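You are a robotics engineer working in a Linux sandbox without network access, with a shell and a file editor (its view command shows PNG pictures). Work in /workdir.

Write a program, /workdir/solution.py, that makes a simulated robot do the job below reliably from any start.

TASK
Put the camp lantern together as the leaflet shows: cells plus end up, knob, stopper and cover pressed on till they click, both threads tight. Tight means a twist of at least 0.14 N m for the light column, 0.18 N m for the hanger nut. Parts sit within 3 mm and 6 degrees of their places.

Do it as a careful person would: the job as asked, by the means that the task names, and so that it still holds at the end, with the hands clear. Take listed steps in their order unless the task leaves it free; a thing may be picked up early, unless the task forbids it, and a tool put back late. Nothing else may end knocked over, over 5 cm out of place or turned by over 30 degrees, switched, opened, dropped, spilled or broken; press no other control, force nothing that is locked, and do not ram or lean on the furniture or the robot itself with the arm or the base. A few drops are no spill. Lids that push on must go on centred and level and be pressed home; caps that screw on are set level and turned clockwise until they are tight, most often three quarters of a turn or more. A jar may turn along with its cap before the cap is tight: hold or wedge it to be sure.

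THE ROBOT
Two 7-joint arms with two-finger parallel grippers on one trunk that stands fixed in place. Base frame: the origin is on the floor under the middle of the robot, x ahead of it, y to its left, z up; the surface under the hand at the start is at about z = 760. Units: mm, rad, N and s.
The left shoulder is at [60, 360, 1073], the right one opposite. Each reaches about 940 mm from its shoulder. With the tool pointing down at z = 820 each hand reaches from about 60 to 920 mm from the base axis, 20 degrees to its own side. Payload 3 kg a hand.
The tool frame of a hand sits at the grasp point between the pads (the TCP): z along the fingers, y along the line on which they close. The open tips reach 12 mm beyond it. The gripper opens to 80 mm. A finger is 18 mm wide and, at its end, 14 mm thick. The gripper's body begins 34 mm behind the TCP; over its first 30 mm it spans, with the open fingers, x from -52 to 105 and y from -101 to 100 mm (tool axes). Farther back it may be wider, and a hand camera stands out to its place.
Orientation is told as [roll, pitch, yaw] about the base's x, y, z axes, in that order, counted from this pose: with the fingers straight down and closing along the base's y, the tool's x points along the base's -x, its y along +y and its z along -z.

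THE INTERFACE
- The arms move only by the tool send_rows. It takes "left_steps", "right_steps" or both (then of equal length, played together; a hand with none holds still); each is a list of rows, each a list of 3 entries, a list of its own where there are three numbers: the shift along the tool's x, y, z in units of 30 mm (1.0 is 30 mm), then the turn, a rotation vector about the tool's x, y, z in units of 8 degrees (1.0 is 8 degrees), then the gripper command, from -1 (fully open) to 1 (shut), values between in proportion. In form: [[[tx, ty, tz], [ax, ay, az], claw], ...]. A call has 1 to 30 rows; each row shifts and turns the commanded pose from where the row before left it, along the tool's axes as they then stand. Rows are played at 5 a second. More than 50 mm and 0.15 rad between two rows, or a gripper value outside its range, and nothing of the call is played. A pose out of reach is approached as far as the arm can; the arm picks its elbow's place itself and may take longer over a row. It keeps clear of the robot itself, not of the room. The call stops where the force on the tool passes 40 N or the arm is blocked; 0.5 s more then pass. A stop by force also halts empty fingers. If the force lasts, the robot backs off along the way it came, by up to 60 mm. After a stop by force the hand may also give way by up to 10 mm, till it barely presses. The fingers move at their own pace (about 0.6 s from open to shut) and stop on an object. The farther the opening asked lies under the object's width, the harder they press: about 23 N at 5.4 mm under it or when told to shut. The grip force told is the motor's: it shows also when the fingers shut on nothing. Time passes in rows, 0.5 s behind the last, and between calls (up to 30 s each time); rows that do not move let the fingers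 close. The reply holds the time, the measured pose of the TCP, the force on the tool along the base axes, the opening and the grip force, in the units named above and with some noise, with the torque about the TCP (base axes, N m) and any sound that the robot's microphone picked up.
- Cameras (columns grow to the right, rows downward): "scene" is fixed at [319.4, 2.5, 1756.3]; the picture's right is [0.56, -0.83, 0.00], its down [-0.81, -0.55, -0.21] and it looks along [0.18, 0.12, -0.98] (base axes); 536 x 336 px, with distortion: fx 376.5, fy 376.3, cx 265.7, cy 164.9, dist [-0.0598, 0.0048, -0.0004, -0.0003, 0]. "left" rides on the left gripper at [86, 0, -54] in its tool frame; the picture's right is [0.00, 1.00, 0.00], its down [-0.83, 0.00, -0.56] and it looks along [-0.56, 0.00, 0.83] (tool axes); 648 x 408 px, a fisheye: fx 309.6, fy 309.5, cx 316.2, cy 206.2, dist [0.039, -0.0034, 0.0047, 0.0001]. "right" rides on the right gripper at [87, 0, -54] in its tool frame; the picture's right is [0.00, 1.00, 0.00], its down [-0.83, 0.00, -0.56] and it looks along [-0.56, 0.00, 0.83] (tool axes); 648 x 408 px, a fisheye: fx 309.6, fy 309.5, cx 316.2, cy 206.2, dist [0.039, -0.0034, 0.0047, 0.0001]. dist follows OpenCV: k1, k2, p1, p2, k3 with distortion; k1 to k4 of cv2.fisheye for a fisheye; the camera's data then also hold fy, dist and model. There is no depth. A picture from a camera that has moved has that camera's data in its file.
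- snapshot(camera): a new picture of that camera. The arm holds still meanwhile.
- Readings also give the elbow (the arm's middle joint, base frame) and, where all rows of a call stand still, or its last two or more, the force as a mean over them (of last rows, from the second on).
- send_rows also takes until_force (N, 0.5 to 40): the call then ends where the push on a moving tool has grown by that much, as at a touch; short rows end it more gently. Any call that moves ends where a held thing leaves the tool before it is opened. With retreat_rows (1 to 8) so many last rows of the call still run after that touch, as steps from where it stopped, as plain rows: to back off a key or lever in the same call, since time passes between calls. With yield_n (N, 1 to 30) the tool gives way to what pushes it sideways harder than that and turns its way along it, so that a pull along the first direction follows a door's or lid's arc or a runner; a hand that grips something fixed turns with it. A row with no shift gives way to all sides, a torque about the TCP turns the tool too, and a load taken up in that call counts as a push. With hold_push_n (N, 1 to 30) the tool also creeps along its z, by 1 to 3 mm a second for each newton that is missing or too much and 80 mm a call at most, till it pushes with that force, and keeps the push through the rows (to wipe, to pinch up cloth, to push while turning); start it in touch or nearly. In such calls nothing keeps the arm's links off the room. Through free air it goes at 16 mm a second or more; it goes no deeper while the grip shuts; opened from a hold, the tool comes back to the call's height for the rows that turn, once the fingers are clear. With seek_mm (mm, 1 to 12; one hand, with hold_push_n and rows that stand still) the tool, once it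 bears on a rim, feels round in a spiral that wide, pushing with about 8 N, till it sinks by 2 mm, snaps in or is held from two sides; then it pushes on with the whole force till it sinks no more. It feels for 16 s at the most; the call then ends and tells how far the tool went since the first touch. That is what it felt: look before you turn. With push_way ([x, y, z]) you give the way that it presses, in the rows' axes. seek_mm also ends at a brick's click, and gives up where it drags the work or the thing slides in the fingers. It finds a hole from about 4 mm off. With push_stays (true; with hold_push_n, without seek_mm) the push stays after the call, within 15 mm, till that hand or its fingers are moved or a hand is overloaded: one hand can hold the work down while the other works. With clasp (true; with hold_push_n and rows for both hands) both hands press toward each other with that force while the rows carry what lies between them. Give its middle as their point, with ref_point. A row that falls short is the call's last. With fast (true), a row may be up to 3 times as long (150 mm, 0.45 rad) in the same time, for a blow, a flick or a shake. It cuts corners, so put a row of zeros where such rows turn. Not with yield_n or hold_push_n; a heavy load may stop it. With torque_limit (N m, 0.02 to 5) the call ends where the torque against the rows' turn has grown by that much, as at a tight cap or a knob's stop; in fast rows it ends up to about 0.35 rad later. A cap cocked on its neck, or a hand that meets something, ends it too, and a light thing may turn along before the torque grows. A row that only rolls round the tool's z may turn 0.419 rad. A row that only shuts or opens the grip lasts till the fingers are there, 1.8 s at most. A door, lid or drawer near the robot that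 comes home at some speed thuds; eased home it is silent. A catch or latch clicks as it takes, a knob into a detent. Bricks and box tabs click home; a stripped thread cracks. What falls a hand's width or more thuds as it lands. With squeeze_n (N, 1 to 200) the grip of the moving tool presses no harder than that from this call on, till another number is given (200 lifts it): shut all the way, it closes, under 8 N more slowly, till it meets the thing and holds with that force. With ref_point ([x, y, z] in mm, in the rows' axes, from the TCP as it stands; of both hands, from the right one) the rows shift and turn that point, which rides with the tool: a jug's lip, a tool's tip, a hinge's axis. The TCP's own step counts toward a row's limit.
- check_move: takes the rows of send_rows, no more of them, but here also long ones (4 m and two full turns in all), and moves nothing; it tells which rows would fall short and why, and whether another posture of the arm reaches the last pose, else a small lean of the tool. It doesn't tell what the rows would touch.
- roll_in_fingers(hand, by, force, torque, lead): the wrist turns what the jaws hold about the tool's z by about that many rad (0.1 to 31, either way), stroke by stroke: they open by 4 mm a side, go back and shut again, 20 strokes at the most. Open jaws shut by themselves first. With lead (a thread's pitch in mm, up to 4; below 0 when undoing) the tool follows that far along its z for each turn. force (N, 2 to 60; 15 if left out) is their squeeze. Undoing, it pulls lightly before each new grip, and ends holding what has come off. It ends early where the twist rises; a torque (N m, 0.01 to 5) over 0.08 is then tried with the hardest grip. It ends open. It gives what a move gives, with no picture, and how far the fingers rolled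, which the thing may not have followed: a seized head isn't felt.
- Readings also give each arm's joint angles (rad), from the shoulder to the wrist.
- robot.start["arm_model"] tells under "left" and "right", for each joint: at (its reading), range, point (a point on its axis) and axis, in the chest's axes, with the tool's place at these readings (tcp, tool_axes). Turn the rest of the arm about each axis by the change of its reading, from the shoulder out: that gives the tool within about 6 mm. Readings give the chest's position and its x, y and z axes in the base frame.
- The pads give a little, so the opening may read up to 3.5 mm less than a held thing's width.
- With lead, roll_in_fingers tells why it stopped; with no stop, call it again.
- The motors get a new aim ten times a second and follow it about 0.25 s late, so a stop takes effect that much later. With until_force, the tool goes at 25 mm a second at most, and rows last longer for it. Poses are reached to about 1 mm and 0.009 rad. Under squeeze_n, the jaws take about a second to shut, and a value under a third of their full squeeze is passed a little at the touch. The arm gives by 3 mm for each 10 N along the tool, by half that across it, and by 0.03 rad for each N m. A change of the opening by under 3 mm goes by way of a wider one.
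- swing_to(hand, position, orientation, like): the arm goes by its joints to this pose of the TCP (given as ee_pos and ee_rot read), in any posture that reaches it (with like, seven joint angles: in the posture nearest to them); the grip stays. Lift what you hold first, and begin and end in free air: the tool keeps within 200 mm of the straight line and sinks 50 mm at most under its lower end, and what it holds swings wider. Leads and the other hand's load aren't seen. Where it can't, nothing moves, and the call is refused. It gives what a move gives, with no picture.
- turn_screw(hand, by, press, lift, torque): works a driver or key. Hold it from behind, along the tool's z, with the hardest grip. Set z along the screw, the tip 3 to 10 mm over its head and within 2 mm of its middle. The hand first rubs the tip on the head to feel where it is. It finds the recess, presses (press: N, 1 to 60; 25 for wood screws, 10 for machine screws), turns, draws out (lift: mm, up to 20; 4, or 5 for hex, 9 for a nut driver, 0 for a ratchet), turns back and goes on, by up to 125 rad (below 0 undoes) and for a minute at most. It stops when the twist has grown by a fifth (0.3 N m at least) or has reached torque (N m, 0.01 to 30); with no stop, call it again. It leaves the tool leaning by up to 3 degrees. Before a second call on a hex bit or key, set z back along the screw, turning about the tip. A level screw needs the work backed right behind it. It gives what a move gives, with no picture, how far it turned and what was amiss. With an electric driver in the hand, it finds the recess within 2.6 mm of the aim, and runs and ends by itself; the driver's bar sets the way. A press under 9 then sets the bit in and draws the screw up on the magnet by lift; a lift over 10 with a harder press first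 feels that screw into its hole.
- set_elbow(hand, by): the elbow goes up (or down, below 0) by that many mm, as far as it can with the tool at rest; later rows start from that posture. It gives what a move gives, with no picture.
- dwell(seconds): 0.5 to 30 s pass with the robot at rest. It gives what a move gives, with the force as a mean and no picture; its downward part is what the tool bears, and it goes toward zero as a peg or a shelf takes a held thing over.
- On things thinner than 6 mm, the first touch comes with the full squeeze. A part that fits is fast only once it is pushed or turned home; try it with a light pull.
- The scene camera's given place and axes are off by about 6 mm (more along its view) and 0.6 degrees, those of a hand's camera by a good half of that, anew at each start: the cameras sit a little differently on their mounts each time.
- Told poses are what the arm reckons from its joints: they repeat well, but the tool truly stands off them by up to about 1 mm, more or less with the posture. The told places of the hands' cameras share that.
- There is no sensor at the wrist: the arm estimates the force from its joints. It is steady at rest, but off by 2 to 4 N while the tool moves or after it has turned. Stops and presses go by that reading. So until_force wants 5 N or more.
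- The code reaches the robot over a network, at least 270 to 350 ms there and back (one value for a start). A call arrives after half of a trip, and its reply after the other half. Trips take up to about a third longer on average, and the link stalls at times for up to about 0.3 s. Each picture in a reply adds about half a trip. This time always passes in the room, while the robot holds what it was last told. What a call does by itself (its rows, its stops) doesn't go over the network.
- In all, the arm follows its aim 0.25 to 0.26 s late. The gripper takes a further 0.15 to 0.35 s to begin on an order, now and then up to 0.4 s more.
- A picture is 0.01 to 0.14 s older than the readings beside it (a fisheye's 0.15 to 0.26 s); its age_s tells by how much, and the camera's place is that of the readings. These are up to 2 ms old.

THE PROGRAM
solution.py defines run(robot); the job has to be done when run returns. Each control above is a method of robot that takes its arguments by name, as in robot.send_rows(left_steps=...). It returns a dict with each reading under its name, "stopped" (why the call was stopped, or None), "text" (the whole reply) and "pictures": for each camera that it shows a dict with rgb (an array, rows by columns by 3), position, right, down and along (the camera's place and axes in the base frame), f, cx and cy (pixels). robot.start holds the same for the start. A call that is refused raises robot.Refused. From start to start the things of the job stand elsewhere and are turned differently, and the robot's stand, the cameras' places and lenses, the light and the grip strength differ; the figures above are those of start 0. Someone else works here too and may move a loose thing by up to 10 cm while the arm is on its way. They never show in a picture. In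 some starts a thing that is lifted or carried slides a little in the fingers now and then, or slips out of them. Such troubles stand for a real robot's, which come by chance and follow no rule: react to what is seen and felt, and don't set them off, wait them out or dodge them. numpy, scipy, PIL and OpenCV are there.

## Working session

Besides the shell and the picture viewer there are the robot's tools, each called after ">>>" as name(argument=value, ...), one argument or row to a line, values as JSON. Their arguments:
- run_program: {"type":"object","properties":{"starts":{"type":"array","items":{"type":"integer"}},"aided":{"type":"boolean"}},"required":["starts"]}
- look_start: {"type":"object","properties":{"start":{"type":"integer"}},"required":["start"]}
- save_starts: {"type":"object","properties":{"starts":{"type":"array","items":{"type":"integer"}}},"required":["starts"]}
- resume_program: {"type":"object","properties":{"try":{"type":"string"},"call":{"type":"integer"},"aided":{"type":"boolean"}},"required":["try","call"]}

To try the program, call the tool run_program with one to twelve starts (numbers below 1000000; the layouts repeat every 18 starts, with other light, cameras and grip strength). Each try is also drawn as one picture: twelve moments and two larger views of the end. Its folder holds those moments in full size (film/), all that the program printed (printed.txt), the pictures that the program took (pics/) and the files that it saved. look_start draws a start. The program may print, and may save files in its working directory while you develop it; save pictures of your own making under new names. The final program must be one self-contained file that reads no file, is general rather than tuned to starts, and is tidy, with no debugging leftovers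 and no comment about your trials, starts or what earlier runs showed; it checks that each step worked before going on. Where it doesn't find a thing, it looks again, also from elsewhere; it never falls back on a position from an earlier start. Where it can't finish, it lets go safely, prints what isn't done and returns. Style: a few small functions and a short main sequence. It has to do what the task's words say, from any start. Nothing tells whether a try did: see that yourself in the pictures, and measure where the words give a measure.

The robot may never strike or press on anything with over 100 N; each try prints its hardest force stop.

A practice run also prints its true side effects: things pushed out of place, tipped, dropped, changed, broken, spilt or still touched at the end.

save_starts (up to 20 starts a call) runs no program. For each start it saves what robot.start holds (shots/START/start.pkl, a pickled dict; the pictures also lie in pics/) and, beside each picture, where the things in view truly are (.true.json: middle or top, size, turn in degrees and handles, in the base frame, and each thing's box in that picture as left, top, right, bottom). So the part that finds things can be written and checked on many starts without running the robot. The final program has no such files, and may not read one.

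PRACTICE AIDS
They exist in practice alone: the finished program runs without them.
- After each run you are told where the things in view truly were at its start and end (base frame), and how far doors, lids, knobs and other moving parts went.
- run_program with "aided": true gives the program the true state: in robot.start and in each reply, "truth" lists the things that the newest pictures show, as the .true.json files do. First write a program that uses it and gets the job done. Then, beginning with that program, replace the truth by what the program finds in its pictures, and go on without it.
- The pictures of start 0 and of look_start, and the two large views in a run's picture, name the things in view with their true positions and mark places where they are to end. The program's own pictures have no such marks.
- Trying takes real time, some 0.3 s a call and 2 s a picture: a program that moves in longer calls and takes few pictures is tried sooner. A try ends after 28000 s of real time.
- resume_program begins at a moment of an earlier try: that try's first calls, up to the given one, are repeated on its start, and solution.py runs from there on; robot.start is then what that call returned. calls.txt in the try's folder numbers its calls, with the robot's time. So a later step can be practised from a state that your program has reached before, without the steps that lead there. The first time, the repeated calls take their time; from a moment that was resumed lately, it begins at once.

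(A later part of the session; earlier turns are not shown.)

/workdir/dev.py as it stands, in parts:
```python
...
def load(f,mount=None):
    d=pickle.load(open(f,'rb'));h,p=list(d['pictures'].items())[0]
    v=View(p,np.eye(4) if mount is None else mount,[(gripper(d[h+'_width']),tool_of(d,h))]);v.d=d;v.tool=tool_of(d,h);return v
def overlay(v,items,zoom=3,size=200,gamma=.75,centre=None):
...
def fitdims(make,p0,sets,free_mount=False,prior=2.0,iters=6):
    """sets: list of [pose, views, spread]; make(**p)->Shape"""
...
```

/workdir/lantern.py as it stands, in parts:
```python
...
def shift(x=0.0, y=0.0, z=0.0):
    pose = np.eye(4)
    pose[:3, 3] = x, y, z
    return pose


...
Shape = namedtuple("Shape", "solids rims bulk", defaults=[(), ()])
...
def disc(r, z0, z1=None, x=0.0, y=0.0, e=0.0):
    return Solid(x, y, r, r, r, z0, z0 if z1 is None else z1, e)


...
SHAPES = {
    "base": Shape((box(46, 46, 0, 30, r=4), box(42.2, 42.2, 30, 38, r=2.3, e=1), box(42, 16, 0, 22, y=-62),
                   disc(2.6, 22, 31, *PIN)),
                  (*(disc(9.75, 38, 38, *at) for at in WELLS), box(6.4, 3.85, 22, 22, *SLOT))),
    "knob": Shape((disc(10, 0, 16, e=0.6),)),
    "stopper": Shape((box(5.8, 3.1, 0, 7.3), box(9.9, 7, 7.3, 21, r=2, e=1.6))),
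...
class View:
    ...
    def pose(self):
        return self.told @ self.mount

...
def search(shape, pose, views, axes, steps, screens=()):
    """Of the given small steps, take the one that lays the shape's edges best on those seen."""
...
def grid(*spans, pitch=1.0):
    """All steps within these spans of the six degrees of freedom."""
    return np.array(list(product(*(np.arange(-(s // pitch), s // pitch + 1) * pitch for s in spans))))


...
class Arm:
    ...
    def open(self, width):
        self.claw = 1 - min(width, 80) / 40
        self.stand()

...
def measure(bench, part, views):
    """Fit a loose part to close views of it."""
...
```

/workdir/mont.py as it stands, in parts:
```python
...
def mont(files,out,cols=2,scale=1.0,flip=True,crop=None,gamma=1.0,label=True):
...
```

```bash
cd /workdir; cat t6.py; cat mont.py; cat > t7.py <<'E'
from dev import *
import wrap,glob,sys
ims=[]
for s in (1,17,13,12):
    for f in sorted(glob.glob(f'runs/030_start{s}/d*_hold_knob.pkl'))[:2]:
        b,a,v=pickle.load(open(f,'rb'))
        T=a.pose@a.held
        ims.append(overlay(v,[(a.part.shape,T)],zoom=4,size=110))
mont(ims,'v/a.png',4)
E
python t7.py
```

```text
import wrap,pickle,glob
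from dev import *
ims=[]
for f in ('13/d0384','13/d0425','13/d0449','17/d0404','17/d0438','17/d0469'):
    b,a,v=pickle.load(open(f'runs/030_start{f}_hold_rod.pkl','rb'))
    P=a.pose@a.held
    c=v.project(apply(P,[[0,0,15]]))[0]
    im=overlay(v,[(a.part.shape,P),(b.lantern.shape,b.lantern.pose)],zoom=2.5,size=180,centre=c)
    ims.append(im)
mont(ims,'v/a.png',3,flip=False)
import cv2,numpy as np,sys
def mont(files,out,cols=2,scale=1.0,flip=True,crop=None,gamma=1.0,label=True):
    ims=[]
    for f in files:
        a=cv2.imread(f) if isinstance(f,str) else f
        if flip: a=a[::-1,::-1]
        if crop: a=a[crop[1]:crop[3],crop[0]:crop[2]]
        a=cv2.resize(np.ascontiguousarray(a),None,fx=scale,fy=scale,interpolation=cv2.INTER_CUBIC if scale>=1 else cv2.INTER_AREA)
        if gamma!=1: a=(255*(a/255.)**gamma).astype(np.uint8)
        if label and isinstance(f,str): cv2.putText(a,'/'.join(f.split('/')[-2:])[-28:],(4,14),0,0.45,(0,255,255),1)
        ims.append(a)
    H=max(i.shape[0] for i in ims);W=max(i.shape[1] for i in ims)
    ims=[cv2.copyMakeBorder(i,0,H-i.shape[0],0,W-i.shape[1],0) for i in ims]
    while len(ims)%cols: ims.append(np.zeros_like(ims[0]))
    cv2.imwrite(out,np.vstack([np.hstack(ims[i:i+cols]) for i in range(0,len(ims),cols)]))
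if __name__=='__main__':
    mont(sys.argv[4:],sys.argv[1],int(sys.argv[2]),float(sys.argv[3]))
```

View /workdir/v/a.png

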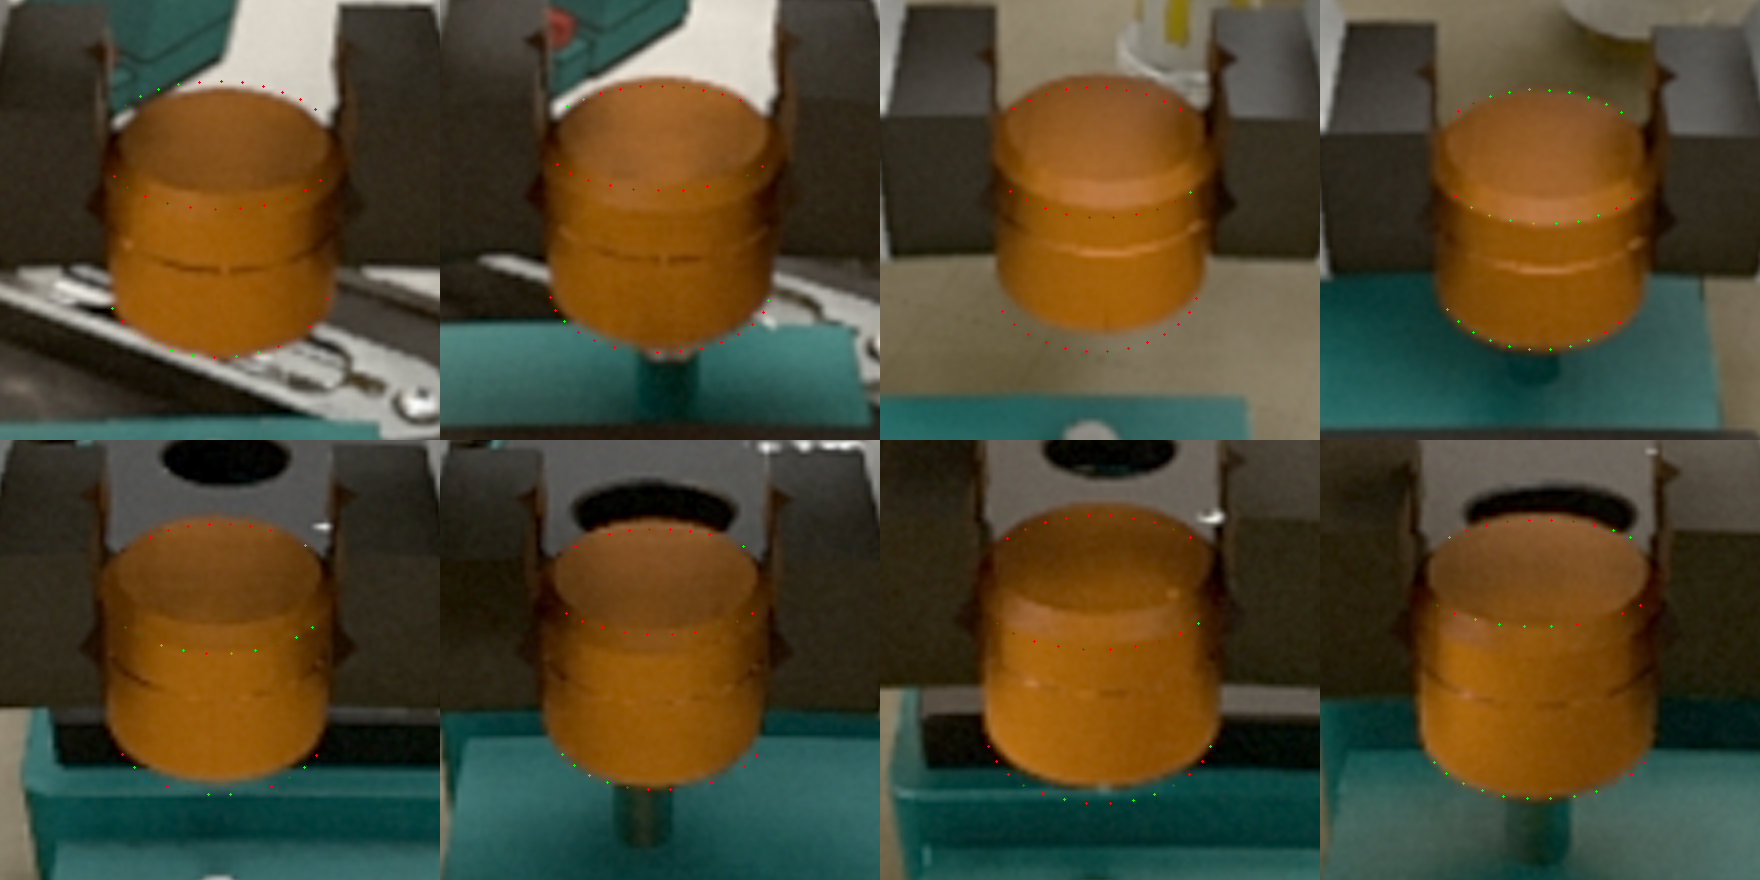

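```bash
cd /workdir; for s in 1 12 13 17; do echo "---- $s"; grep -A12 -E '=== step (7 column: column|14 nut: nut)' runs/030_start$s/printed.txt | grep -E 'hold|lined|feel [58]|measure|track' | cut -c1-170 | head -16; done; grep -h -E "fitted|measure" runs/030_start{1,12,13,17}/printed.txt | awk '{print $3,$4}' | sort | uniq -c
```

```text
---- 1
[223 420s]   measure column [405.9 118.1 760.2] y3.0 l0.5 moved [ 1.1 -0.4 -0.  -0.3 -0.4  0. ] ev 0.27 | err [ 0.6 -0.6 -0.1] yaw 42.0 tilt 0
[230 434s]   hold column tip moved [-0.8 -0.4 -0.4] turn [-0.3 -0.8  0. ] sup 0.75 146 w 18.9 | err [ 0.  -0.3  0.8] yaw 7.0 tilt 0
[230 434s]   track [677.6  51.7 767.4] y116.8 l0.0 moved [ 0.7  0.   0.7 -0.2 -0.3 -0.5] sup 0.76 640 | err [-0.1 -0.1  1.4] yaw 117.0 tilt 0
[233 437s]   hold column tip moved [0.1 0.  0. ] turn [-0.  -0.1  0. ] sup 0.79 145 w 18.9 | err [ 0.3 -0.5  1. ] yaw 6.0 tilt 1
[233 437s]   track [677.6  51.7 767.3] y116.8 l0.0 moved [-0.  -0.1 -0.1 -0.  -0.  -0. ] sup 0.74 1272 | err [-0.1 -0.1  1.3] yaw 117.0 tilt 0
[237 442s]   lined [-0.4 -0.   8.7]
[238 443s]   feel 5 free short [ 0.2 -0.6  1. ] F [-0.5  1.  -1.2]
---- 12
[234 452s]   measure column [506.6  35.8 760.1] y-0.0 l0.2 moved [ 0.8 -0.3 -0.3  0.1 -0.2 -0. ] ev 0.27 | err [ 0.4 -0.3 -0.2] yaw -38.0 tilt 0
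[241 465s]   hold column tip moved [-0.2 -0.4 -0.4] turn [ 0.6 -0.7  0. ] sup 0.76 147 w 19.1 | err [ 1.   0.1 -0.1] yaw -23.0 tilt 1
[241 465s]   track [704.4 -47.7 766.7] y-30.1 l0.0 moved [ 0.9 -0.3  0.8 -0.1 -0.1 -0.1] sup 0.71 887 | err [0.3 0.5 0.7] yaw -30.0 tilt 0
[244 468s]   hold column tip moved [-0.3 -0.2 -0.3] turn [ 0.2 -0.4  0. ] sup 0.80 148 w 19.1 | err [0.1 0.3 0.4] yaw -23.0 tilt 1
[244 468s]   track [704.4 -47.7 766.7] y-30.1 l0.1 moved [ 0.1  0.   0.1  0.  -0.1 -0. ] sup 0.70 1769 | err [0.4 0.5 0.7] yaw -30.0 tilt 0
[245 470s]   lined [-0.   0.1 10.7]
[246 471s]   feel 5 free short [0.1 0.  0.9] F [0.  0.  0.6]
[637 1123s]   measure nut [ 698.4 -361.9  766.4] y0.0 l0.3 moved [ 0.2 -0.2 -0.  -0.3  0.1 -0. ] ev 0.27 | err [0.4 0.2 0.4] yaw -21.0 tilt 0
[644 1137s]   hold nut tip moved [ 0.2  0.3 -1.3] turn [-0.1 -1.3  0. ] sup 0.57 51 w 27.1 | err [ 0.6 -0.4  2. ] yaw -127.0 tilt 0
[644 1137s]   track [704.3 -47.3 766.7] y-30.8 l0.2 moved [-0.9  0.1  0.8  0.1  0.1 -0. ] sup 0.72 795 | err [0.1 1.  0.7] yaw -31.0 tilt 0
[647 1140s]   hold nut tip moved [ 0.5  0.1 -0.3] turn [-0.  0.  0.] sup 0.65 51 w 27.1 | err [0.5 0.  1.6] yaw -127.0 tilt 1
[647 1140s]   track [704.4 -47.4 766.8] y-30.8 l0.2 moved [ 0.1 -0.   0.  -0.   0.  -0. ] sup 0.72 1560 | err [0.1 0.9 0.7] yaw -31.0 tilt 0
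[651 1145s]   lined [-0.1 -0.1 11. ]
[652 1147s]   feel 5 free short [ 0.   0.1 -0.2] F [-0.2 -0.3  2.7]
[873 1675s]   measure nut [788.   90.  771.4] y4.2 l18.3 moved [1.  8.2 4.4 8.6 2.2 0. ] ev 0.13 | err [  70.5  115.7 -177.5] yaw 175.0 tilt 6
---- 13
[211 392s]   measure column [486.8 207.7 766.4] y3.0 l0.4 moved [-0.1 -0.1 -0.5  0.  -0.4  0. ] ev 0.30 | err [-0.5 -0.3  0.1] yaw 18.0 tilt 0
[218 406s]   hold column tip moved [-0.5 -1.4  0. ] turn [ 0.8 -0.7  0. ] sup 0.82 152 w 19.0 | err [-0.1 -0.3  0.4] yaw -85.0 tilt 1
[218 406s]   track [655.9  30.  766.7] y-99.3 l0.1 moved [-0.1  0.1 -2.7  0.1 -0.2  1. ] sup 0.82 733 | err [-0.9 -0.4  0.6] yaw -99.0 tilt 0
[221 409s]   hold column tip moved [-0.4  0.4 -0.7] turn [-0.1 -0.  -0. ] sup 0.79 147 w 19.0 | err [-1.  -0.5  0.7] yaw -84.0 tilt 1
[221 409s]   track [656.   29.8 766.8] y-99.3 l0.1 moved [ 0.1  0.1  0.1 -0.  -0.   0. ] sup 0.83 1460 | err [-0.8 -0.6  0.8] yaw -99.0 tilt 0
[224 412s]   lined [0.2 0.2 9.2]
[225 414s]   feel 5 free short [ 0.4  0.6 -0.2] F [ 0.1 -0.2 -0.5]
---- 17
[287 512s]   measure column [514.7  43.2 765.9] y3.0 l0.4 moved [ 0.3 -0.  -0.5 -0.1 -0.4  0. ] ev 0.28 | err [ 0.4  0.3 -0.3] yaw -33.0 tilt 0
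[294 528s]   hold column tip moved [ 0.3 -0.9  0.3] turn [ 0.2 -0.7 -0. ] sup 0.82 148 w 18.8 | err [ 0.6  0.5 -0.3] yaw -179.0 tilt 0
[294 528s]   track [680.4  67.  766.2] y-67.9 l0.2 moved [ 0.3  0.4  0.9  0.3  0.1 -0.5] sup 0.82 570 | err [0.5 0.  0.2] yaw -68.0 tilt 0
[297 531s]   hold column tip moved [-0.1  0.6 -0.1] turn [-0.1 -0.1  0. ] sup 0.81 148 w 18.8 | err [0.2 0.3 0.2] yaw -179.0 tilt 1
[297 531s]   track [680.3  67.2 766.1] y-67.9 l0.2 moved [-0.3  0.  -0.1 -0.   0.  -0. ] sup 0.81 1137 | err [0.4 0.3 0.1] yaw -68.0 tilt 0
[301 536s]   lined [-0.3 -0.8  8.6]
[302 537s]   feel 5 free short [-0.  -0.6  0.8] F [0.1 0.7 0.3]
[329 605s]    STOPPED stopped in row 1 (left hand): the held thing left the tool; the commanded pose is now the measured one
      2 STOPPED stopped
     16 fitted cell
      4 fitted column
      4 fitted cover
      4 fitted globe
      4 fitted knob
     13 fitted rod
      1 fitted roof
      4 fitted stopper
     16 measure cell
      4 measure column
      4 measure cover
      6 measure globe
      4 measure knob
      2 measure nut
     21 measure rod
      1 measure roof
      4 measure stopper
```

```bash
cd /workdir; cat > t8.py <<'E'
from dev import *
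import wrap,glob,sys
sets=[];ims=[]
for s in (1,17,13,12):
    f=sorted(glob.glob(f'runs/030_start{s}/d*_measure_knob.pkl'))[0]
    b,p,vs=pickle.load(open(f,'rb'));L.measure(b,p,vs)
    sets.append([shift(*p.pose[:3,3]),vs,[2,2,.5,.01,.01,.01]])
    for f in sorted(glob.glob(f'runs/030_start{s}/d*_hold_knob.pkl'))[:1]:
        b,a,v=pickle.load(open(f,'rb'));v.screens=[]
        T=a.pose@a.held
        T=search(SHAPES['knob'],T,[v],T,grid(0,0,3,0,0,0,pitch=.5))
        sets.append([T,[v],[.5,.5,1,.3,.3,.01]])
def make(r,g,h,c): return Shape((disc(r,0,g,e=.3),disc(r,g-4,h,e=c)))
S=fitdims(make,dict(r=10,g=8,h=16,c=1.6),sets)
for T,vs,_ in sets:
    ims.append(overlay(vs[-1],[(S,T)],zoom=4,size=90))
mont(ims,'v/a.png',4,flip=False)
E
python t8.py 2>&1 | tail -5; rm -f d0000*
```

```text
[0 0s]   measure knob [ 538.5 -202.   766.3] y0.0 l1.0 moved [ 1.  -0.4 -0.  -0.9  0.5 -0. ] ev 0.27 
[0 0s]   measure knob [ 445.  -138.2  764.7] y0.0 l0.8 moved [-0.3 -0.8 -1.2 -0.7  0.4 -0. ] ev 0.25 
[0 0s]   measure knob [399.3 103.8 765.7] y1.0 l0.5 moved [-0.4 -0.1 -0.8 -0.3 -0.4  0. ] ev 0.27 
[0 0s]   measure knob [ 546.7 -217.7  765.5] y0.0 l0.8 moved [ 0.2  0.1  0.3  0.8 -0.3  0. ] ev 0.26 
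   r=9.96(0.0) g=4.37(0.2) h=14.40(0.1) c=-0.22(0.2) | med res 0.21 ['[ 538.6 -201.8  767.6] yaw 0.0 lean 0.0', '[743.7  60.4 821.7] yaw 176.8 lean 0.4']
```

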